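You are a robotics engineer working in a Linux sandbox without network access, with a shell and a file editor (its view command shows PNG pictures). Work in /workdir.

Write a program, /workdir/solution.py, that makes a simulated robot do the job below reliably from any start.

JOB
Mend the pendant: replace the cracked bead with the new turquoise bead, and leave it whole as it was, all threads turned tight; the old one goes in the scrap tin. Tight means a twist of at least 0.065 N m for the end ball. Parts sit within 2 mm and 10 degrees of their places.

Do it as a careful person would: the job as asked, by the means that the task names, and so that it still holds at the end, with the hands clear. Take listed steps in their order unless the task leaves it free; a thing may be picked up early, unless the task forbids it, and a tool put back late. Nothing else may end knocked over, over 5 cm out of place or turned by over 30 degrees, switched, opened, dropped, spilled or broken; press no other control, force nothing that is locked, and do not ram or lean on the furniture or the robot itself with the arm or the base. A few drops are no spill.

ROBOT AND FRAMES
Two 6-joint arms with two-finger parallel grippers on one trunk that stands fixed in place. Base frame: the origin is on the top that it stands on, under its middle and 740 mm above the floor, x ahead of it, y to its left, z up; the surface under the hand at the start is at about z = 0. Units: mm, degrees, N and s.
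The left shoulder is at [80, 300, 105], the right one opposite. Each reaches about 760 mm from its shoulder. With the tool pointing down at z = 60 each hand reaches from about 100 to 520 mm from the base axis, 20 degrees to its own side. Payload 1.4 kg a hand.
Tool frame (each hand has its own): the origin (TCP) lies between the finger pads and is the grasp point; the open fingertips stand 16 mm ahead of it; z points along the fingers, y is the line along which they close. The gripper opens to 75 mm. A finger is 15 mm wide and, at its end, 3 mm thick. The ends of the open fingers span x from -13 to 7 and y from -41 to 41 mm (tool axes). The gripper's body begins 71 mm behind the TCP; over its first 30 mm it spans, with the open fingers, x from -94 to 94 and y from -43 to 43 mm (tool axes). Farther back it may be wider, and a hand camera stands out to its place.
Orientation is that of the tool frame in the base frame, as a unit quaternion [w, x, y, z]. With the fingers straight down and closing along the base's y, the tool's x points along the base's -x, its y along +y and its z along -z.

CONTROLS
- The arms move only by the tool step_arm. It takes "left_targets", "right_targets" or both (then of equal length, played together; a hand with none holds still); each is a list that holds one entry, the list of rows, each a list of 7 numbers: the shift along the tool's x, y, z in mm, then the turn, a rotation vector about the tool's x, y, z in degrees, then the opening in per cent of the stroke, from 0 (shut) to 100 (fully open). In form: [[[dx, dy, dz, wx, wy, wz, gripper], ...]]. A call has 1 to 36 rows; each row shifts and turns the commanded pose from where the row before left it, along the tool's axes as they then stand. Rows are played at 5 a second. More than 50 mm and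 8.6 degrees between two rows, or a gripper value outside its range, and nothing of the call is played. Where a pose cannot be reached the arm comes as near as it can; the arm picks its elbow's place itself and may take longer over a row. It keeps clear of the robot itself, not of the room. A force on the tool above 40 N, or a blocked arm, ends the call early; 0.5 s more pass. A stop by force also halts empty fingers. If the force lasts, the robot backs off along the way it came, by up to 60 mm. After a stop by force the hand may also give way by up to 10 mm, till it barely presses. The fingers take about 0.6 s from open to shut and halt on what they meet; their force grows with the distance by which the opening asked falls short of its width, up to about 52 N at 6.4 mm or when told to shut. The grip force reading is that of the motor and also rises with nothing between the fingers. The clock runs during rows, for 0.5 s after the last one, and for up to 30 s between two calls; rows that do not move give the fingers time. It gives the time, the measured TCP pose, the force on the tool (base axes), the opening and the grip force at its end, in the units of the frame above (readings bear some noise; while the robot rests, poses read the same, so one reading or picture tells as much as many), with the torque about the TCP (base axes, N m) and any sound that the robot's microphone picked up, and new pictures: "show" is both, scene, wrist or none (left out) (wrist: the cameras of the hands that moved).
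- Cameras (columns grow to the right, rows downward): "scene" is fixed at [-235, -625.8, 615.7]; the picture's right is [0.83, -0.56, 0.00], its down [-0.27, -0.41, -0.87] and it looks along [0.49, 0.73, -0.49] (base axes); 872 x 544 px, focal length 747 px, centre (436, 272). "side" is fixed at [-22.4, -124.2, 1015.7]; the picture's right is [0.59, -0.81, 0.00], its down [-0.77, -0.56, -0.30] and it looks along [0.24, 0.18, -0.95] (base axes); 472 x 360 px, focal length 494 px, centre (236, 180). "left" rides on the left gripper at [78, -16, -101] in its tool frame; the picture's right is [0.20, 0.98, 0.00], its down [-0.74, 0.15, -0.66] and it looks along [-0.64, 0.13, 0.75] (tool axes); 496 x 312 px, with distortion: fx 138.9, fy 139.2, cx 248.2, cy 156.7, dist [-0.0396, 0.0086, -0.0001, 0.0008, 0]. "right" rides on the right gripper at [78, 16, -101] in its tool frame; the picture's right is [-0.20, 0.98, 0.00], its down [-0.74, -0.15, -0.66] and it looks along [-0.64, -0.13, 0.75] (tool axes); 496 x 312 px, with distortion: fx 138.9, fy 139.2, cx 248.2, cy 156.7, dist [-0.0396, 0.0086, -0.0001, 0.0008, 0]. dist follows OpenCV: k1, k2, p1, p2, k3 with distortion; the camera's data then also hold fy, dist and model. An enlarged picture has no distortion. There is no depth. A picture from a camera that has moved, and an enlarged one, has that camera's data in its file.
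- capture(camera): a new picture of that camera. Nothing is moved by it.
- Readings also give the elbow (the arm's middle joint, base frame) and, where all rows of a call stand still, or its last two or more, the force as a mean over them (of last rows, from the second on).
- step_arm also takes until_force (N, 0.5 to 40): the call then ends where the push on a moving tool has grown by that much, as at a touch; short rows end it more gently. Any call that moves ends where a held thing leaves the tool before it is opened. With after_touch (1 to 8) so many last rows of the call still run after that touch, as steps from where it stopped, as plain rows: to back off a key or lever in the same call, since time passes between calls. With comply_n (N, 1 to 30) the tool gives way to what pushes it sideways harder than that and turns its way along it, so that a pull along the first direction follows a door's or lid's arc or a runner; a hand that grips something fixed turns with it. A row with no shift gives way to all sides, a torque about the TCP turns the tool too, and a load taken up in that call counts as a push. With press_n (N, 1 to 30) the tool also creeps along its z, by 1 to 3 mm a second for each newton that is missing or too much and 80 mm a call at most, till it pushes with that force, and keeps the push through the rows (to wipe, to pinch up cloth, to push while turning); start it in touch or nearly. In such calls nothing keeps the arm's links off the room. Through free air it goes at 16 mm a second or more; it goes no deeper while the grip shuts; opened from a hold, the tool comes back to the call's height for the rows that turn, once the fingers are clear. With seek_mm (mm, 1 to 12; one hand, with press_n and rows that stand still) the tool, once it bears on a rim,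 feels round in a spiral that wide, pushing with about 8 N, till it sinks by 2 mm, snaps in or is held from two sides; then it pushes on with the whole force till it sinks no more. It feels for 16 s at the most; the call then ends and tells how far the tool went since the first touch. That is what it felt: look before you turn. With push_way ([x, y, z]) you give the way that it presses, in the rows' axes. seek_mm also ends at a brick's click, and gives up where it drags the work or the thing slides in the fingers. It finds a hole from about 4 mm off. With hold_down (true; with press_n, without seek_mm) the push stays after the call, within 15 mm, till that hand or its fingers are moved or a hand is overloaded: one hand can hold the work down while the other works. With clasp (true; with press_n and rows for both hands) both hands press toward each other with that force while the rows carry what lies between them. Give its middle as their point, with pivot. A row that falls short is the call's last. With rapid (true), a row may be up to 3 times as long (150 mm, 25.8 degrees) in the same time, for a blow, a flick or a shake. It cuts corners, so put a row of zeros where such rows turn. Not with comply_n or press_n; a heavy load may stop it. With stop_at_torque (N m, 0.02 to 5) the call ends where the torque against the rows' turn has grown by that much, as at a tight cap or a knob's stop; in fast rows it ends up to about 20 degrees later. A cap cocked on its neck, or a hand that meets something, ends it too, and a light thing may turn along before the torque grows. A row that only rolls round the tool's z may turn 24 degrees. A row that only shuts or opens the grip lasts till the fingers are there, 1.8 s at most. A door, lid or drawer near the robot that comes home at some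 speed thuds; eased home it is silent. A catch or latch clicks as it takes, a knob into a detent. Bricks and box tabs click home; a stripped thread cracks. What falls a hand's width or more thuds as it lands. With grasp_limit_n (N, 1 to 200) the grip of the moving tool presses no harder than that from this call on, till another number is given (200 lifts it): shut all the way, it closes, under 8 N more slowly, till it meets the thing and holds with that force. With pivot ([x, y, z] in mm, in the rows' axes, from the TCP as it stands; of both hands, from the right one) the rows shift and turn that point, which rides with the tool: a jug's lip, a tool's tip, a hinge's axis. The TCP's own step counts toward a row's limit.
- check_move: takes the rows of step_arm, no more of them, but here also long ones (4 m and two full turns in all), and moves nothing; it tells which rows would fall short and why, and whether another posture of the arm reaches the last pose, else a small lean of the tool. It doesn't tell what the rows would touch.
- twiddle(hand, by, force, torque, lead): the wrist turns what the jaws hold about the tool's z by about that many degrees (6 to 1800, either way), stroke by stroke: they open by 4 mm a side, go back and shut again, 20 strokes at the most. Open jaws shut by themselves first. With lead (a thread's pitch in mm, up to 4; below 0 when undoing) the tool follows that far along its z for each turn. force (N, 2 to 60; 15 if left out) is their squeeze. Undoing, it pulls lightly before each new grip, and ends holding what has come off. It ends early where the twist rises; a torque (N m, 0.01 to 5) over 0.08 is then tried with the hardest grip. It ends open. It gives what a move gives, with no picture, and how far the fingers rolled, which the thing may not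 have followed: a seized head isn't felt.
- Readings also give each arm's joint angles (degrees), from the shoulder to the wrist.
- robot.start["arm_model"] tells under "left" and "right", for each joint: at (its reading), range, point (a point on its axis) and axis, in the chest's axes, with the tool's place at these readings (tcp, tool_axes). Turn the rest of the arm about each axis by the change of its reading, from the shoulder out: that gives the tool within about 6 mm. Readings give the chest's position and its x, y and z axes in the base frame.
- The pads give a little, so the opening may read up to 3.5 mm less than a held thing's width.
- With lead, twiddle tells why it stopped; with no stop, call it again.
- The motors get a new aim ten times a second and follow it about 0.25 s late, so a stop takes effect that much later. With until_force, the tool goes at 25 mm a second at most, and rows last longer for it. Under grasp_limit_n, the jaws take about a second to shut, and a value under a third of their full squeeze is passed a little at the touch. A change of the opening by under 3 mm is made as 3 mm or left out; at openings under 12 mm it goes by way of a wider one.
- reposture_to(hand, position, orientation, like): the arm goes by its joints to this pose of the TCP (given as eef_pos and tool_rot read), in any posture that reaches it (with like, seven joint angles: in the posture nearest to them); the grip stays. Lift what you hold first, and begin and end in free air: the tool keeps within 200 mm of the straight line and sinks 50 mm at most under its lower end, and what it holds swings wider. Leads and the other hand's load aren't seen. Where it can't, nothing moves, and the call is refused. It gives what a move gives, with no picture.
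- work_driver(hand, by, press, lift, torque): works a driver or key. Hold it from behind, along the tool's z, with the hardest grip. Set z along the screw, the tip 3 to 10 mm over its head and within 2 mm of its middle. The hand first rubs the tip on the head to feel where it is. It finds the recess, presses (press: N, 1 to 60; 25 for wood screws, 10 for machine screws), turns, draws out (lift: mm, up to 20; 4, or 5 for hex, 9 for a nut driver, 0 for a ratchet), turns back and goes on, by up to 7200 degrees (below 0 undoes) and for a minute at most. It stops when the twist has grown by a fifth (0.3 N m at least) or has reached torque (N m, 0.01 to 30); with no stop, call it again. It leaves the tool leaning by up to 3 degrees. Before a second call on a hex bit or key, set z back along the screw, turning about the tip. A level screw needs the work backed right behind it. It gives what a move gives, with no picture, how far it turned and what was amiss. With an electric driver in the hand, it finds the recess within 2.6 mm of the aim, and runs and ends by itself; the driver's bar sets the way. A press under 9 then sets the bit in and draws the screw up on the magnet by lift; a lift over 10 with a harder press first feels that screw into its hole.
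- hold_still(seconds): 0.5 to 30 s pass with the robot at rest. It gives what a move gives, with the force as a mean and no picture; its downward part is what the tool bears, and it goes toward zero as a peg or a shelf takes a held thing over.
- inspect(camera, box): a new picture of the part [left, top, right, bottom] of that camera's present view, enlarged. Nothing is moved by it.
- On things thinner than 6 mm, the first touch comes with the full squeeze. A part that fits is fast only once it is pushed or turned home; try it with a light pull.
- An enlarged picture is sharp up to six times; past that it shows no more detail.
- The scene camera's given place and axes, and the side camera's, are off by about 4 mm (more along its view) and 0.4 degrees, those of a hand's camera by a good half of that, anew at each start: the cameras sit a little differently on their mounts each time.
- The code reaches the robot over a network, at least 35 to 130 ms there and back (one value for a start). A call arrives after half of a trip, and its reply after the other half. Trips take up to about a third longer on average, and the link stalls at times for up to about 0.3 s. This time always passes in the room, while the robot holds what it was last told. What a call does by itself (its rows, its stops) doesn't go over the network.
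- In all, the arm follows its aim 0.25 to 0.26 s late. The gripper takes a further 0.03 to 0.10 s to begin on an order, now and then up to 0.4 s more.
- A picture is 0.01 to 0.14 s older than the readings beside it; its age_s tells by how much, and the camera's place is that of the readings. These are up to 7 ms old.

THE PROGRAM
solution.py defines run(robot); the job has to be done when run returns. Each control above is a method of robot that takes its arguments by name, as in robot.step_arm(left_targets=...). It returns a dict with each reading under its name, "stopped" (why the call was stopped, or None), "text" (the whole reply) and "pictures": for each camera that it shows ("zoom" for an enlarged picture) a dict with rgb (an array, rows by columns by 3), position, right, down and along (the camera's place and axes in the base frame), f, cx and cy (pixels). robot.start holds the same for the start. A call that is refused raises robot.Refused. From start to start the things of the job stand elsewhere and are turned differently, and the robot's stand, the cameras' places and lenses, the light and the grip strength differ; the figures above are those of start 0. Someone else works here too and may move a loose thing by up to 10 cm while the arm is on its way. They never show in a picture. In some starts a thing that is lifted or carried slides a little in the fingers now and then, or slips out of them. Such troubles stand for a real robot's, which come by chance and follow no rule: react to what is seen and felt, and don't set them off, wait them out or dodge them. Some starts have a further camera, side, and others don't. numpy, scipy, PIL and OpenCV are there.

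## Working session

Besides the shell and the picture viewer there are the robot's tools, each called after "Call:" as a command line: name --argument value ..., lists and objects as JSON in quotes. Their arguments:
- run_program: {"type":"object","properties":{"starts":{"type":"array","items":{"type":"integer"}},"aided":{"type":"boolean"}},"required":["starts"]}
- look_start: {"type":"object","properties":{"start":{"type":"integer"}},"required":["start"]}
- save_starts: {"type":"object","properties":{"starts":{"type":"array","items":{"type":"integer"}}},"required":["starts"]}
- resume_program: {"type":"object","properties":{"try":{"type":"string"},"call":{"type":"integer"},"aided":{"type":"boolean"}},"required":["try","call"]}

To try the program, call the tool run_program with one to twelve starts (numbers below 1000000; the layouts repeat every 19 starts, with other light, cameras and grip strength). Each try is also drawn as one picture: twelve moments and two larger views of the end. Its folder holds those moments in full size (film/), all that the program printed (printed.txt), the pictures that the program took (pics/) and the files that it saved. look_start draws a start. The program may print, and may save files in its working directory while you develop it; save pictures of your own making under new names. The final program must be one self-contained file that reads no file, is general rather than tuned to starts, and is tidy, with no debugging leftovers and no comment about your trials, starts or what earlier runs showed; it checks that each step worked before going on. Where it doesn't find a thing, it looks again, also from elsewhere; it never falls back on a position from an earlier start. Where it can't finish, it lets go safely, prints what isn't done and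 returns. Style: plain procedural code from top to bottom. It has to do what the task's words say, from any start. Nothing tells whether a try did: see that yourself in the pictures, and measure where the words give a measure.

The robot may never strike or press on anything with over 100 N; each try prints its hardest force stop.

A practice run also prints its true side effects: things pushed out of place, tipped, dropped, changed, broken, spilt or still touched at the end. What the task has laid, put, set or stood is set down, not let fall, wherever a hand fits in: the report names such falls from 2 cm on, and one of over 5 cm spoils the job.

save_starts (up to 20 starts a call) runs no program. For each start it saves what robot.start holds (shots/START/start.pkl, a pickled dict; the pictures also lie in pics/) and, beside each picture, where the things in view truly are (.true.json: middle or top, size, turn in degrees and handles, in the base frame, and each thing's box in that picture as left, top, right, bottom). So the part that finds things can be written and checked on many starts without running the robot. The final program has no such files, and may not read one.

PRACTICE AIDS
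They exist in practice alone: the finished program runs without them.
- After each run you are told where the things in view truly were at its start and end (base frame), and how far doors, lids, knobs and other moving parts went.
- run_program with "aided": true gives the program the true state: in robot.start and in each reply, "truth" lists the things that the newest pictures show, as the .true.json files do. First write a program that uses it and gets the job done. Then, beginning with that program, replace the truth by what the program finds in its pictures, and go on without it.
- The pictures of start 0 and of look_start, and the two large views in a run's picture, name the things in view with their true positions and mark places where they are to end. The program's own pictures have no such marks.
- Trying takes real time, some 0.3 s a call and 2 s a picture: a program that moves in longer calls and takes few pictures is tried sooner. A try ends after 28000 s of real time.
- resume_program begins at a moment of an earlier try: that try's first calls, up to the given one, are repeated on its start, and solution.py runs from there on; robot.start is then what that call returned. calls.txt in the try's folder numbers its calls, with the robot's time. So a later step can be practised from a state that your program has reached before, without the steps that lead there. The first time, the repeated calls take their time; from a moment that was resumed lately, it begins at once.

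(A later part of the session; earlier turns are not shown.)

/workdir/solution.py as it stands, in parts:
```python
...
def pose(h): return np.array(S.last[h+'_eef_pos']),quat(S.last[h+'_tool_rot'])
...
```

View /workdir/tmp/a.png

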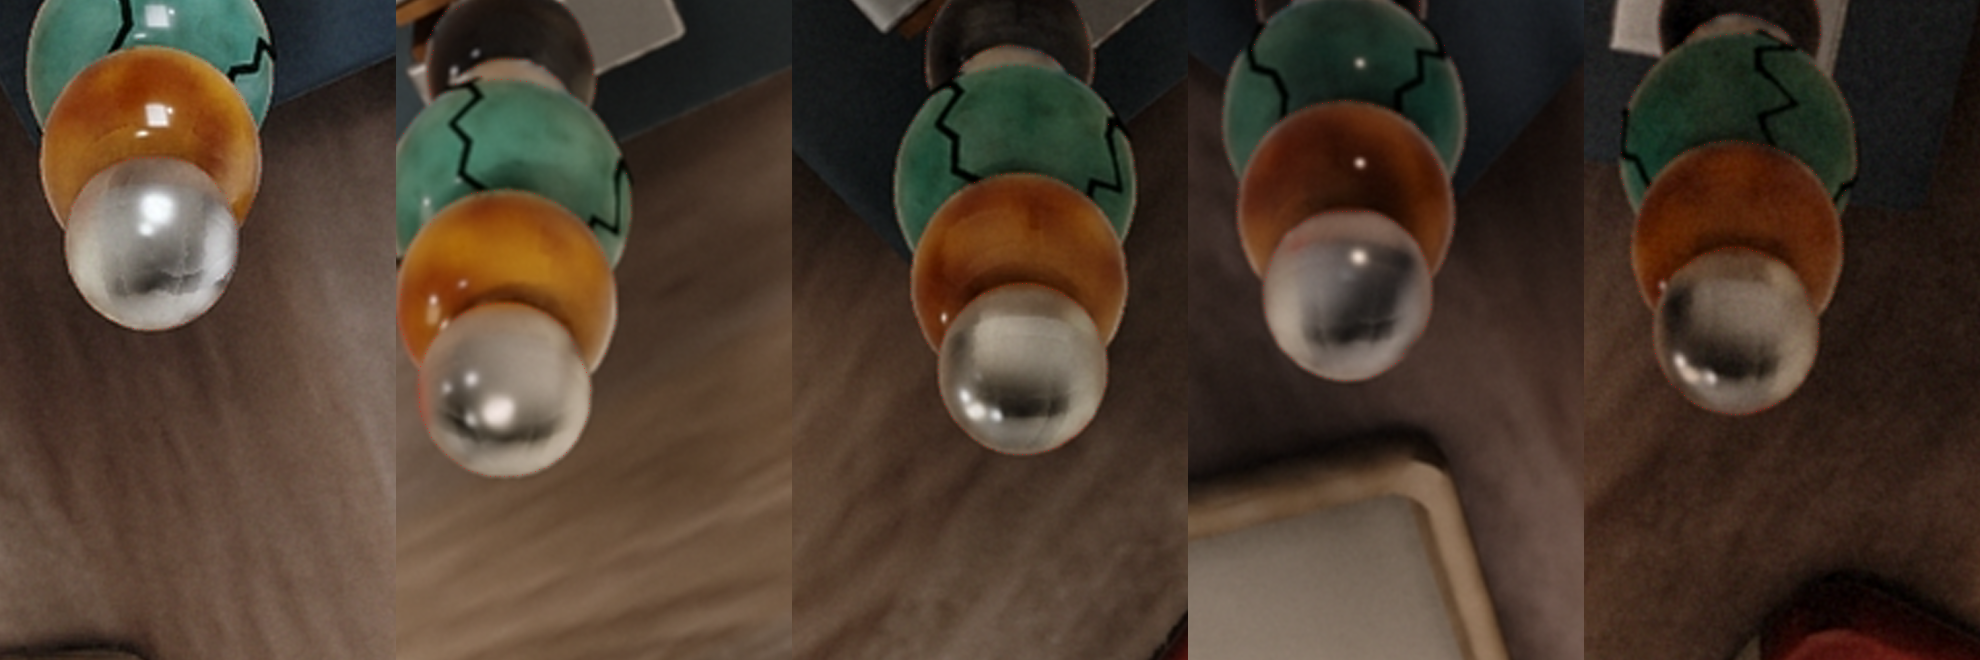

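```bash
cd /workdir; mkdir -p src; cat > src/a_head.py <<'EOF'
"""Mend the bead pendant: swap the cracked bead for the new one and screw the end ball back on.

Lengths are in mm and angles in degrees.  The arm's readings are some degrees off, so the
program measures the joints' offsets with the hand camera and plans in true coordinates.
"""
from types import SimpleNamespace

import cv2
import numpy as np
from scipy.ndimage import gaussian_filter1d
from scipy.optimize import least_squares

UP = np.array([0.0, 0.0, 1.0])
JOINTS = [0, 1, 3, 4, 5, 6]


class Unfinished(Exception):
    """A step failed and cannot be made good."""


# ---------------------------------------------------------------- geometry

def unit(v):
    return v / np.linalg.norm(v, axis=-1, keepdims=True)


def rotation(vector):
    return cv2.Rodrigues(np.radians(np.array(vector, float)))[0]


def rotation_vector(matrix):
    return np.degrees(cv2.Rodrigues(matrix)[0].ravel())


def from_quaternion(quaternion):
    w, x, y, z = unit(np.array(quaternion, float))
    return 2 * np.array([[0.5 - y * y - z * z, x * y - w * z, x * z + w * y],
                         [x * y + w * z, 0.5 - x * x - z * z, y * z - w * x],
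                         [x * z - w * y, y * z + w * x, 0.5 - x * x - y * y]])


def pointing_down(heading, lean=0.0):
    """Tool axes with the camera looking toward `heading` and the fingers leaning that way."""
    return rotation([0, 0, heading]) @ rotation([0, -lean, 0]) @ np.diag([-1.0, 1.0, -1.0])


def ring(count):
    angles = np.arange(count) * 2 * np.pi / count
    return np.stack([np.cos(angles), np.sin(angles)], axis=1)

EOF
cat > src/b_arm.py <<'EOF'

# ---------------------------------------------------------------- the arm

def make_arm(robot, side):
    model = robot.start["arm_model"][side]
    chest = np.array([0.0, 0.0, robot.start["chest position"][2]])
    u, _, v = np.linalg.svd(np.array(model["tool_axes"]).T)
    sign = 1 if side == "right" else -1
    along = unit(np.array([-0.6432, -sign * 0.1330, 0.7541]))
    down = unit(np.cross(along, [-sign * 0.2026, 0.9793, 0.0]))
    arm = SimpleNamespace(
        robot=robot, side=side, at=np.array(model["at"])[JOINTS], limits=np.array(model["range"])[JOINTS],
        axes=unit(np.array(model["axis"])[JOINTS]), points=np.array(model["point"])[JOINTS] + chest,
        tcp=model["tcp"] + chest, tool=u @ v,
        lens=np.array([78.2, sign * 16.1, -100.2]), lens_axes=np.stack([np.cross(down, along), down, along], 1),
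        offset=np.zeros(6), play=np.full(6, 0.3), slack=np.zeros(6), opening=100.0, sightings=[])
    take_readings(arm, robot.start)
    return arm


def forward(arm, joints):
    """Tool position, tool axes and Jacobian at these joint angles."""
    turn, shift, axes, points = np.eye(3), np.zeros(3), [], []
    for axis, point, angle in zip(arm.axes, arm.points, joints - arm.at):
        axes.append(turn @ axis)
        points.append(turn @ point + shift)
        turn = turn @ rotation(axis * angle)
        shift = points[-1] - turn @ point
    position = turn @ arm.tcp + shift
    jacobian = np.vstack([np.radians(np.cross(axes, position - points)).T, np.transpose(axes)])
    return position, turn @ arm.tool, jacobian


def inverse(arm, position, axes, joints):
    """True joint angles for a pose, and by how many degrees the joints' limits make the tool miss it."""
    low, high = arm.limits.T + arm.offset + [[1.0], [-1.0]]
    weight = np.array([1.0, 1.0, 1.0, 0.3, 0.3, 0.3])
    joints = np.clip(joints, low, high)
    for _ in range(40):
        now, now_axes, jacobian = forward(arm, joints)
        error = np.r_[position - now, rotation_vector(axes @ now_axes.T)]
        free = np.ones(6)
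        for _ in range(2):
            system = jacobian * weight[:, None] * free
            step = np.linalg.solve(system.T @ system + 1e-3 * np.eye(6), system.T @ (error * weight))
            free[((joints <= low) & (step < 0)) | ((joints >= high) & (step > 0))] = 0
        if np.abs(step).max() < 0.002:
            break
        joints = np.clip(joints + step * min(1.0, 15 / np.abs(step).max()), low, high)
    return joints, np.linalg.norm(error)


def take_readings(arm, reply):
    """Keep the reply's readings; the rounded joint angles are sharpened by the tool's pose."""
    joints = np.array(reply[arm.side + "_joint angles"])[JOINTS]
    position, axes, jacobian = forward(arm, joints)
    turn = rotation_vector(from_quaternion(reply[arm.side + "_tool_rot"]) @ axes.T)
    system = np.vstack([jacobian[:3] / 0.12, jacobian[3:] / 0.06, np.eye(6) / 0.04])
    misfit = np.r_[(reply[arm.side + "_eef_pos"] - position) / 0.12, turn / 0.06, np.zeros(6)]
    arm.joints = joints + np.linalg.lstsq(system, misfit, rcond=None)[0]
    arm.gap = reply[arm.side + "_finger_gap"]
    arm.reply = reply


def tool_pose(arm):
    return forward(arm, arm.joints + arm.offset)[:2]


def play_rows(arm, rows, **options):
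    reply = arm.robot.step_arm(**{arm.side + "_targets": [rows]}, **options)
    take_readings(arm, reply)
    return reply["stopped"]


def follow(arm, path, **options):
    """Run through true joint angles, leading each joint by its friction.  Gives the reason for a stop."""
    joints = arm.joints + arm.offset
    for first in range(0, len(path), 36):
        aim, rows = joints - arm.offset + arm.slack, []
        for target in path[first:first + 36]:
            step = target - joints
            lead = np.clip(arm.slack + step * np.clip(np.abs(step) * 60, 0, 10), -arm.play, arm.play)
            arm.slack = np.where(step * (lead - arm.slack) > 0, lead, arm.slack)
            joints, last, aim = target, aim, target - arm.offset + arm.slack
            start, start_axes, _ = forward(arm, last)
            end, end_axes, _ = forward(arm, aim)
            rows.append([*((end - start) @ start_axes).tolist(),
                         *rotation_vector(start_axes.T @ end_axes).tolist(), arm.opening])
        stopped = play_rows(arm, rows, **options)
        if stopped:
            arm.slack = np.zeros(6)
            return stopped
    arm.slack = np.clip(aim - arm.joints, -arm.play, arm.play)
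    return None


def eased(count):
    """Shares of a way for so many rows, starting and ending gently."""
    time = np.arange(1, count + 1) / count
    return time - 0.6 * np.sin(2 * np.pi * time) / (2 * np.pi)


def line_to(arm, position, axes, pace=15.0, **options):
    start, start_axes = tool_pose(arm)
    turn = rotation_vector(axes @ start_axes.T)
    count = int(max(np.linalg.norm(position - start) / pace, np.linalg.norm(turn) / 4)) + 2
    joints, path = arm.joints + arm.offset, []
    for share in eased(count):
        joints, _ = inverse(arm, start + share * (position - start), rotation(turn * share) @ start_axes, joints)
        path.append(joints)
    return follow(arm, path, **options)


def settle_at(arm, position, axes, within=0.35, pace=15.0):
    """Move in a straight line, then correct what friction and sag have left."""
    for _ in range(6):
        stopped = line_to(arm, position, axes, pace)
        if stopped or np.linalg.norm(tool_pose(arm)[0] - position) < within:
            return stopped
    return None


def measure_friction(arm):
    """Rock every joint in free air: what it loses at a reversal is twice its play."""
    arm.play, arm.slack, lost = np.zeros(6), np.zeros(6), []
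    rock = np.array([3.0, -3.0, 3.0, -3.0, 4.0, 6.0])
    for sign in (1, -1, 1, -1):
        before = arm.joints
        follow(arm, [before + arm.offset + sign * rock * share for share in eased(6)])
        lost.append(np.abs(rock) - np.abs(arm.joints - before))
    arm.play = np.clip(0.45 * np.mean(lost[1:], axis=0), 0.05, 1.5)
    arm.slack = -np.sign(rock) * arm.play


def set_fingers(arm, gap, **options):
    arm.opening = float(np.clip(gap / 0.75, 0, 100))
    return play_rows(arm, [[0, 0, 0, 0, 0, 0, arm.opening]] * 2, **options)


def bearing(arm, point):
    """The direction from the arm's foot to a point."""
    return np.degrees(np.arctan2(point[1] - arm.points[0][1], point[0] - arm.points[0][0]))

EOF
cat > exp.py <<'EOF'
import pickle
np.set_printoptions(precision=2,suppress=True,linewidth=200)
def run(robot):
    pics={}
    for side in ('left','right'):
        arm=make_arm(robot,side)
        pics[side,0]=(arm.gap,robot.inspect(camera=side,box=[198,115,298,178])['pictures']['zoom'])
        p,R=tool_pose(arm); p=np.array([270,p[1],160.]); R=pointing_down(0)
        line_to(arm,p,R)
        pics[side,1]=(arm.gap,robot.inspect(camera=side,box=[198,115,298,178])['pictures']['zoom'])
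        measure_friction(arm); rng=np.random.default_rng(0); E=[]
        settle_at(arm,p,R)
        for k in range(10):
            t=p+rng.uniform(-1,1,3)*(6 if k<5 else 1.5); e=[]
            for i in range(3): line_to(arm,t,R); e.append(np.linalg.norm(tool_pose(arm)[0]-t))
            E.append(e)
        print(side,'play',arm.play,'err',np.mean(E[:5],0),np.mean(E[5:],0),'max',np.max(E,0))
    pickle.dump(pics,open('fing.pkl','wb'))
EOF
cat src/a_head.py src/b_arm.py exp.py > solution.py
```

```text
(no output)
```

Call:
run_program --starts '[0,1,3,5,7,8]' --aided true

```text
start 0: the program ran to its end; ended at 90 s after 81 calls; force stops 0; side effects: none; picture: runs/009_start0/film.png
truly, at the start (base frame, mm): pendant clamp middle [116.0, 39.0, 63.0], turned -113.0 degrees; onyx bead middle [116.0, 39.0, 66.0], turned -113.0 degrees; spacer bead middle [116.0, 39.0, 79.0], turned -113.0 degrees; turquoise bead middle [262.0, 144.0, 16.0], turned 157.0 degrees; amber bead middle [116.0, 39.0, 112.0], turned -113.0 degrees; end ball middle [116.0, 39.0, 126.0], turned -113.0 degrees; cracked bead middle [116.0, 39.0, 94.0], turned -113.0 degrees; scrap tin top [285.0, -114.0, 4.0], turned -109.0 degrees; bead tray middle [255.0, 193.0, 7.0], turned -90.0 degrees; scrap tin middle [285.0, -114.0, 9.0], turned -109.0 degrees; leaflet middle [517.0, -8.0, 133.0], turned -95.0 degrees
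truly, at the end (base frame, mm): pendant clamp middle [116.0, 39.0, 63.0], turned -113.0 degrees; onyx bead middle [116.0, 39.0, 66.0], turned -113.0 degrees; spacer bead middle [116.0, 39.0, 79.0], turned -113.0 degrees; turquoise bead middle [262.0, 144.0, 16.0], turned 157.0 degrees; amber bead middle [116.0, 39.0, 112.0], turned -113.0 degrees; end ball middle [116.0, 39.0, 126.0], turned -113.0 degrees; cracked bead middle [116.0, 39.0, 94.0], turned -113.0 degrees; scrap tin top [285.0, -114.0, 4.0], turned -109.0 degrees; bead tray middle [255.0, 193.0, 7.0], turned -90.0 degrees; scrap tin middle [285.0, -114.0, 9.0], turned -109.0 degrees; leaflet middle [517.0, -8.0, 133.0], turned -95.0 degrees
left play [0.23 0.35 0.5  0.33 0.3  0.37] err [1.36 1.17 0.79] [0.81 0.99 0.71] max [1.77 1.78 1.14]
right play [0.09 0.43 0.45 0.21 0.27 0.21] err [0.84 1.1  1.16] [0.65 0.81 0.56] max [1.36 1.61 1.59]

start 1: the program ran to its end; ended at 83 s after 81 calls; force stops 0; side effects: none; picture: runs/009_start1/film.png
truly, at the start (base frame, mm): pendant clamp middle [261.0, 102.0, 63.0], turned -82.0 degrees; onyx bead middle [261.0, 102.0, 66.0], turned -82.0 degrees; spacer bead middle [261.0, 102.0, 79.0], turned -82.0 degrees; turquoise bead middle [216.0, 189.0, 16.0], turned 40.0 degrees; amber bead middle [261.0, 102.0, 112.0], turned -82.0 degrees; end ball middle [261.0, 102.0, 126.0], turned -82.0 degrees; cracked bead middle [261.0, 102.0, 94.0], turned -82.0 degrees; scrap tin top [207.0, -84.0, 4.0], turned -97.0 degrees; bead tray middle [220.0, 240.0, 7.0], turned -90.0 degrees; leaflet middle [425.0, 145.0, 133.0], turned -93.0 degrees; scrap tin middle [207.0, -84.0, 9.0], turned -97.0 degrees
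truly, at the end (base frame, mm): pendant clamp middle [261.0, 102.0, 63.0], turned -82.0 degrees; onyx bead middle [261.0, 102.0, 66.0], turned -82.0 degrees; spacer bead middle [261.0, 102.0, 79.0], turned -82.0 degrees; turquoise bead middle [216.0, 189.0, 16.0], turned 40.0 degrees; amber bead middle [261.0, 102.0, 112.0], turned -82.0 degrees; end ball middle [261.0, 102.0, 126.0], turned -82.0 degrees; cracked bead middle [261.0, 102.0, 94.0], turned -82.0 degrees; scrap tin top [207.0, -84.0, 4.0], turned -97.0 degrees; bead tray middle [220.0, 240.0, 7.0], turned -90.0 degrees; leaflet middle [425.0, 145.0, 133.0], turned -93.0 degrees; scrap tin middle [207.0, -84.0, 9.0], turned -97.0 degrees
left play [0.13 0.46 0.43 0.22 0.32 0.18] err [1.18 1.22 0.79] [1.17 1.   1.1 ] max [1.97 1.93 2.13]
right play [0.23 0.42 0.46 0.28 0.4  0.44] err [1.14 1.09 1.04] [1.04 1.09 0.82] max [1.81 2.22 1.75]

start 3: the program ran to its end; ended at 85 s after 82 calls; force stops 0; side effects: none; picture: runs/009_start3/film.png
truly, at the start (base frame, mm): pendant clamp middle [173.0, -44.0, 63.0], turned -88.0 degrees; onyx bead middle [173.0, -44.0, 66.0], turned -88.0 degrees; spacer bead middle [173.0, -44.0, 79.0], turned -88.0 degrees; turquoise bead middle [188.0, 163.0, 16.0], turned -21.0 degrees; amber bead middle [173.0, -44.0, 112.0], turned -88.0 degrees; end ball middle [173.0, -44.0, 126.0], turned -88.0 degrees; cracked bead middle [173.0, -44.0, 94.0], turned -88.0 degrees; scrap tin top [200.0, -163.0, 4.0], turned -97.0 degrees; scrap tin middle [200.0, -163.0, 9.0], turned -97.0 degrees; bead tray middle [216.0, 143.0, 7.0], turned -94.0 degrees; leaflet middle [411.0, 15.0, 133.0], turned -89.0 degrees
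truly, at the end (base frame, mm): pendant clamp middle [173.0, -44.0, 63.0], turned -88.0 degrees; onyx bead middle [173.0, -44.0, 66.0], turned -88.0 degrees; spacer bead middle [173.0, -44.0, 79.0], turned -88.0 degrees; turquoise bead middle [188.0, 163.0, 16.0], turned -21.0 degrees; amber bead middle [173.0, -44.0, 112.0], turned -88.0 degrees; end ball middle [173.0, -44.0, 126.0], turned -88.0 degrees; cracked bead middle [173.0, -44.0, 94.0], turned -88.0 degrees; scrap tin top [200.0, -163.0, 4.0], turned -97.0 degrees; scrap tin middle [200.0, -163.0, 9.0], turned -97.0 degrees; bead tray middle [216.0, 143.0, 7.0], turned -94.0 degrees; leaflet middle [411.0, 15.0, 133.0], turned -89.0 degrees
left play [0.18 0.38 0.44 0.27 0.26 0.36] err [1.38 1.2  0.89] [0.81 1.39 0.91] max [1.81 3.01 1.82]
right play [0.3  0.36 0.49 0.31 0.4  0.39] err [0.96 0.91 1.17] [1.15 0.76 0.68] max [1.67 1.44 1.8 ]

start 5: the program ran to its end; ended at 89 s after 84 calls; force stops 0; side effects: none; picture: runs/009_start5/film.png
truly, at the start (base frame, mm): pendant clamp middle [151.0, 97.0, 63.0], turned -101.0 degrees; onyx bead middle [151.0, 97.0, 66.0], turned -101.0 degrees; spacer bead middle [151.0, 97.0, 79.0], turned -101.0 degrees; turquoise bead middle [211.0, 240.0, 16.0], turned -111.0 degrees; amber bead middle [151.0, 97.0, 112.0], turned -101.0 degrees; end ball middle [151.0, 97.0, 126.0], turned -101.0 degrees; cracked bead middle [151.0, 97.0, 94.0], turned -101.0 degrees; scrap tin top [174.0, -64.0, 4.0], turned -107.0 degrees; leaflet middle [404.0, 185.0, 133.0], turned -90.0 degrees; bead tray middle [206.0, 252.0, 7.0], turned -83.0 degrees; scrap tin middle [174.0, -64.0, 9.0], turned -107.0 degrees
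truly, at the end (base frame, mm): pendant clamp middle [151.0, 97.0, 63.0], turned -101.0 degrees; onyx bead middle [151.0, 97.0, 66.0], turned -101.0 degrees; spacer bead middle [151.0, 97.0, 79.0], turned -101.0 degrees; turquoise bead middle [211.0, 240.0, 16.0], turned -111.0 degrees; amber bead middle [151.0, 97.0, 112.0], turned -101.0 degrees; end ball middle [151.0, 97.0, 126.0], turned -101.0 degrees; cracked bead middle [151.0, 97.0, 94.0], turned -101.0 degrees; scrap tin top [174.0, -64.0, 4.0], turned -107.0 degrees; bead tray middle [206.0, 252.0, 7.0], turned -83.0 degrees; leaflet middle [404.0, 185.0, 133.0], turned -90.0 degrees; scrap tin middle [174.0, -64.0, 9.0], turned -107.0 degrees
left play [0.09 0.34 0.34 0.23 0.15 0.17] err [1.41 1.35 1.2 ] [0.91 0.5  0.51] max [1.96 2.07 2.03]
right play [0.11 0.39 0.39 0.32 0.23 0.16] err [0.9  1.3  1.14] [0.99 0.61 0.57] max [1.56 2.15 1.55]

start 7: the program ran to its end; ended at 86 s after 84 calls; force stops 0; side effects: none; picture: runs/009_start7/film.png
truly, at the start (base frame, mm): pendant clamp middle [251.0, 89.0, 63.0], turned -110.0 degrees; onyx bead middle [251.0, 89.0, 66.0], turned -110.0 degrees; spacer bead middle [251.0, 89.0, 79.0], turned -110.0 degrees; turquoise bead middle [252.0, 246.0, 16.0], turned -22.0 degrees; amber bead middle [251.0, 89.0, 112.0], turned -110.0 degrees; end ball middle [251.0, 89.0, 126.0], turned -110.0 degrees; cracked bead middle [251.0, 89.0, 94.0], turned -110.0 degrees; scrap tin top [241.0, -67.0, 4.0], turned -94.0 degrees; bead tray middle [254.0, 244.0, 7.0], turned -74.0 degrees; leaflet middle [492.0, 111.0, 133.0], turned -79.0 degrees; scrap tin middle [241.0, -67.0, 9.0], turned -94.0 degrees
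truly, at the end (base frame, mm): pendant clamp middle [251.0, 89.0, 63.0], turned -110.0 degrees; onyx bead middle [251.0, 89.0, 66.0], turned -110.0 degrees; spacer bead middle [251.0, 89.0, 79.0], turned -110.0 degrees; turquoise bead middle [252.0, 246.0, 16.0], turned -22.0 degrees; amber bead middle [251.0, 89.0, 112.0], turned -110.0 degrees; end ball middle [251.0, 89.0, 126.0], turned -110.0 degrees; cracked bead middle [251.0, 89.0, 94.0], turned -110.0 degrees; scrap tin top [241.0, -67.0, 4.0], turned -94.0 degrees; bead tray middle [254.0, 244.0, 7.0], turned -74.0 degrees; scrap tin middle [241.0, -67.0, 9.0], turned -94.0 degrees; leaflet middle [492.0, 111.0, 133.0], turned -79.0 degrees
left play [0.25 0.36 0.44 0.36 0.41 0.39] err [1.43 1.28 1.48] [1.16 0.99 0.69] max [2.17 1.98 2.29]
right play [0.24 0.35 0.44 0.24 0.36 0.37] err [0.77 1.13 0.79] [0.87 0.64 0.56] max [1.45 2.23 1.51]

start 8: the program ran to its end; ended at 91 s after 86 calls; force stops 0; side effects: none; picture: runs/009_start8/film.png
truly, at the start (base frame, mm): pendant clamp middle [172.0, -25.0, 63.0], turned -103.0 degrees; onyx bead middle [172.0, -25.0, 66.0], turned -103.0 degrees; spacer bead middle [172.0, -25.0, 79.0], turned -103.0 degrees; turquoise bead middle [172.0, 136.0, 16.0], turned -179.0 degrees; amber bead middle [172.0, -25.0, 112.0], turned -103.0 degrees; end ball middle [172.0, -25.0, 126.0], turned -103.0 degrees; cracked bead middle [172.0, -25.0, 94.0], turned -103.0 degrees; scrap tin top [207.0, -170.0, 4.0], turned -118.0 degrees; scrap tin middle [207.0, -170.0, 9.0], turned -118.0 degrees; bead tray middle [214.0, 131.0, 7.0], turned -94.0 degrees; leaflet middle [439.0, 6.0, 133.0], turned -100.0 degrees
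truly, at the end (base frame, mm): pendant clamp middle [172.0, -25.0, 63.0], turned -103.0 degrees; onyx bead middle [172.0, -25.0, 66.0], turned -103.0 degrees; spacer bead middle [172.0, -25.0, 79.0], turned -103.0 degrees; turquoise bead middle [172.0, 136.0, 16.0], turned -179.0 degrees; amber bead middle [172.0, -25.0, 112.0], turned -103.0 degrees; end ball middle [172.0, -25.0, 126.0], turned -103.0 degrees; cracked bead middle [172.0, -25.0, 94.0], turned -103.0 degrees; scrap tin top [207.0, -170.0, 4.0], turned -118.0 degrees; scrap tin middle [207.0, -170.0, 9.0], turned -118.0 degrees; bead tray middle [214.0, 131.0, 7.0], turned -94.0 degrees; leaflet middle [439.0, 6.0, 133.0], turned -100.0 degrees
left play [0.21 0.41 0.45 0.26 0.38 0.25] err [0.93 1.15 1.07] [0.8  0.58 0.98] max [1.72 1.52 2.89]
right play [0.27 0.47 0.5  0.38 0.28 0.36] err [1.15 0.98 0.89] [0.89 0.84 0.92] max [1.57 1.7  1.43]
```

```bash
cd /workdir && ls && cat src/a_head.py src/b_arm.py exp.py
```

```text
cal.py
cal2.py
dev.py
exp.py
geo.py
kin.py
kin2.py
last.sh
lib.py
mont.py
pics
runs
shots
solution.py
src
start0
tmp
vis.py
vis2.py
"""Mend the bead pendant: swap the cracked bead for the new one and screw the end ball back on.

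Lengths are in mm and angles in degrees.  The arm's readings are some degrees off, so the
program measures the joints' offsets with the hand camera and plans in true coordinates.
"""
from types import SimpleNamespace

import cv2
import numpy as np
from scipy.ndimage import gaussian_filter1d
from scipy.optimize import least_squares

UP = np.array([0.0, 0.0, 1.0])
JOINTS = [0, 1, 3, 4, 5, 6]


class Unfinished(Exception):
    """A step failed and cannot be made good."""


# ---------------------------------------------------------------- geometry

def unit(v):
    return v / np.linalg.norm(v, axis=-1, keepdims=True)


def rotation(vector):
    return cv2.Rodrigues(np.radians(np.array(vector, float)))[0]


def rotation_vector(matrix):
    return np.degrees(cv2.Rodrigues(matrix)[0].ravel())


def from_quaternion(quaternion):
    w, x, y, z = unit(np.array(quaternion, float))
    return 2 * np.array([[0.5 - y * y - z * z, x * y - w * z, x * z + w * y],
                         [x * y + w * z, 0.5 - x * x - z * z, y * z - w * x],
                         [x * z - w * y, y * z + w * x, 0.5 - x * x - y * y]])


def pointing_down(heading, lean=0.0):
    """Tool axes with the camera looking toward `heading` and the fingers leaning that way."""
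    return rotation([0, 0, heading]) @ rotation([0, -lean, 0]) @ np.diag([-1.0, 1.0, -1.0])


def ring(count):
    angles = np.arange(count) * 2 * np.pi / count
    return np.stack([np.cos(angles), np.sin(angles)], axis=1)


# ---------------------------------------------------------------- the arm

def make_arm(robot, side):
    model = robot.start["arm_model"][side]
    chest = np.array([0.0, 0.0, robot.start["chest position"][2]])
    u, _, v = np.linalg.svd(np.array(model["tool_axes"]).T)
    sign = 1 if side == "right" else -1
    along = unit(np.array([-0.6432, -sign * 0.1330, 0.7541]))
    down = unit(np.cross(along, [-sign * 0.2026, 0.9793, 0.0]))
    arm = SimpleNamespace(
        robot=robot, side=side, at=np.array(model["at"])[JOINTS], limits=np.array(model["range"])[JOINTS],
        axes=unit(np.array(model["axis"])[JOINTS]), points=np.array(model["point"])[JOINTS] + chest,
        tcp=model["tcp"] + chest, tool=u @ v,
        lens=np.array([78.2, sign * 16.1, -100.2]), lens_axes=np.stack([np.cross(down, along), down, along], 1),
        offset=np.zeros(6), play=np.full(6, 0.3), slack=np.zeros(6), opening=100.0, sightings=[])
    take_readings(arm, robot.start)
    return arm


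def forward(arm, joints):
    """Tool position, tool axes and Jacobian at these joint angles."""
    turn, shift, axes, points = np.eye(3), np.zeros(3), [], []
    for axis, point, angle in zip(arm.axes, arm.points, joints - arm.at):
        axes.append(turn @ axis)
        points.append(turn @ point + shift)
        turn = turn @ rotation(axis * angle)
        shift = points[-1] - turn @ point
    position = turn @ arm.tcp + shift
    jacobian = np.vstack([np.radians(np.cross(axes, position - points)).T, np.transpose(axes)])
    return position, turn @ arm.tool, jacobian


def inverse(arm, position, axes, joints):
    """True joint angles for a pose, and by how many degrees the joints' limits make the tool miss it."""
    low, high = arm.limits.T + arm.offset + [[1.0], [-1.0]]
    weight = np.array([1.0, 1.0, 1.0, 0.3, 0.3, 0.3])
    joints = np.clip(joints, low, high)
    for _ in range(40):
        now, now_axes, jacobian = forward(arm, joints)
        error = np.r_[position - now, rotation_vector(axes @ now_axes.T)]
        free = np.ones(6)
        for _ in range(2):
            system = jacobian * weight[:, None] * free
            step = np.linalg.solve(system.T @ system + 1e-3 * np.eye(6), system.T @ (error * weight))
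            free[((joints <= low) & (step < 0)) | ((joints >= high) & (step > 0))] = 0
        if np.abs(step).max() < 0.002:
            break
        joints = np.clip(joints + step * min(1.0, 15 / np.abs(step).max()), low, high)
    return joints, np.linalg.norm(error)


def take_readings(arm, reply):
    """Keep the reply's readings; the rounded joint angles are sharpened by the tool's pose."""
    joints = np.array(reply[arm.side + "_joint angles"])[JOINTS]
    position, axes, jacobian = forward(arm, joints)
    turn = rotation_vector(from_quaternion(reply[arm.side + "_tool_rot"]) @ axes.T)
    system = np.vstack([jacobian[:3] / 0.12, jacobian[3:] / 0.06, np.eye(6) / 0.04])
    misfit = np.r_[(reply[arm.side + "_eef_pos"] - position) / 0.12, turn / 0.06, np.zeros(6)]
    arm.joints = joints + np.linalg.lstsq(system, misfit, rcond=None)[0]
    arm.gap = reply[arm.side + "_finger_gap"]
    arm.reply = reply


def tool_pose(arm):
    return forward(arm, arm.joints + arm.offset)[:2]


def play_rows(arm, rows, **options):
    reply = arm.robot.step_arm(**{arm.side + "_targets": [rows]}, **options)
    take_readings(arm, reply)
    return reply["stopped"]


def follow(arm, path, **options):
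    """Run through true joint angles, leading each joint by its friction.  Gives the reason for a stop."""
    joints = arm.joints + arm.offset
    for first in range(0, len(path), 36):
        aim, rows = joints - arm.offset + arm.slack, []
        for target in path[first:first + 36]:
            step = target - joints
            lead = np.clip(arm.slack + step * np.clip(np.abs(step) * 60, 0, 10), -arm.play, arm.play)
            arm.slack = np.where(step * (lead - arm.slack) > 0, lead, arm.slack)
            joints, last, aim = target, aim, target - arm.offset + arm.slack
            start, start_axes, _ = forward(arm, last)
            end, end_axes, _ = forward(arm, aim)
            rows.append([*((end - start) @ start_axes).tolist(),
                         *rotation_vector(start_axes.T @ end_axes).tolist(), arm.opening])
        stopped = play_rows(arm, rows, **options)
        if stopped:
            arm.slack = np.zeros(6)
            return stopped
    arm.slack = np.clip(aim - arm.joints, -arm.play, arm.play)
    return None


def eased(count):
    """Shares of a way for so many rows, starting and ending gently."""
    time = np.arange(1, count + 1) / count
    return time - 0.6 * np.sin(2 * np.pi * time) / (2 * np.pi)


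def line_to(arm, position, axes, pace=15.0, **options):
    start, start_axes = tool_pose(arm)
    turn = rotation_vector(axes @ start_axes.T)
    count = int(max(np.linalg.norm(position - start) / pace, np.linalg.norm(turn) / 4)) + 2
    joints, path = arm.joints + arm.offset, []
    for share in eased(count):
        joints, _ = inverse(arm, start + share * (position - start), rotation(turn * share) @ start_axes, joints)
        path.append(joints)
    return follow(arm, path, **options)


def settle_at(arm, position, axes, within=0.35, pace=15.0):
    """Move in a straight line, then correct what friction and sag have left."""
    for _ in range(6):
        stopped = line_to(arm, position, axes, pace)
        if stopped or np.linalg.norm(tool_pose(arm)[0] - position) < within:
            return stopped
    return None


def measure_friction(arm):
    """Rock every joint in free air: what it loses at a reversal is twice its play."""
    arm.play, arm.slack, lost = np.zeros(6), np.zeros(6), []
    rock = np.array([3.0, -3.0, 3.0, -3.0, 4.0, 6.0])
    for sign in (1, -1, 1, -1):
        before = arm.joints
        follow(arm, [before + arm.offset + sign * rock * share for share in eased(6)])
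        lost.append(np.abs(rock) - np.abs(arm.joints - before))
    arm.play = np.clip(0.45 * np.mean(lost[1:], axis=0), 0.05, 1.5)
    arm.slack = -np.sign(rock) * arm.play


def set_fingers(arm, gap, **options):
    arm.opening = float(np.clip(gap / 0.75, 0, 100))
    return play_rows(arm, [[0, 0, 0, 0, 0, 0, arm.opening]] * 2, **options)


def bearing(arm, point):
    """The direction from the arm's foot to a point."""
    return np.degrees(np.arctan2(point[1] - arm.points[0][1], point[0] - arm.points[0][0]))

import pickle
np.set_printoptions(precision=2,suppress=True,linewidth=200)
def run(robot):
    pics={}
    for side in ('left','right'):
        arm=make_arm(robot,side)
        pics[side,0]=(arm.gap,robot.inspect(camera=side,box=[198,115,298,178])['pictures']['zoom'])
        p,R=tool_pose(arm); p=np.array([270,p[1],160.]); R=pointing_down(0)
        line_to(arm,p,R)
        pics[side,1]=(arm.gap,robot.inspect(camera=side,box=[198,115,298,178])['pictures']['zoom'])
        measure_friction(arm); rng=np.random.default_rng(0); E=[]
        settle_at(arm,p,R)
        for k in range(10):
            t=p+rng.uniform(-1,1,3)*(6 if k<5 else 1.5); e=[]
            for i in range(3): line_to(arm,t,R); e.append(np.linalg.norm(tool_pose(arm)[0]-t))
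            E.append(e)
        print(side,'play',arm.play,'err',np.mean(E[:5],0),np.mean(E[5:],0),'max',np.max(E,0))
    pickle.dump(pics,open('fing.pkl','wb'))
```

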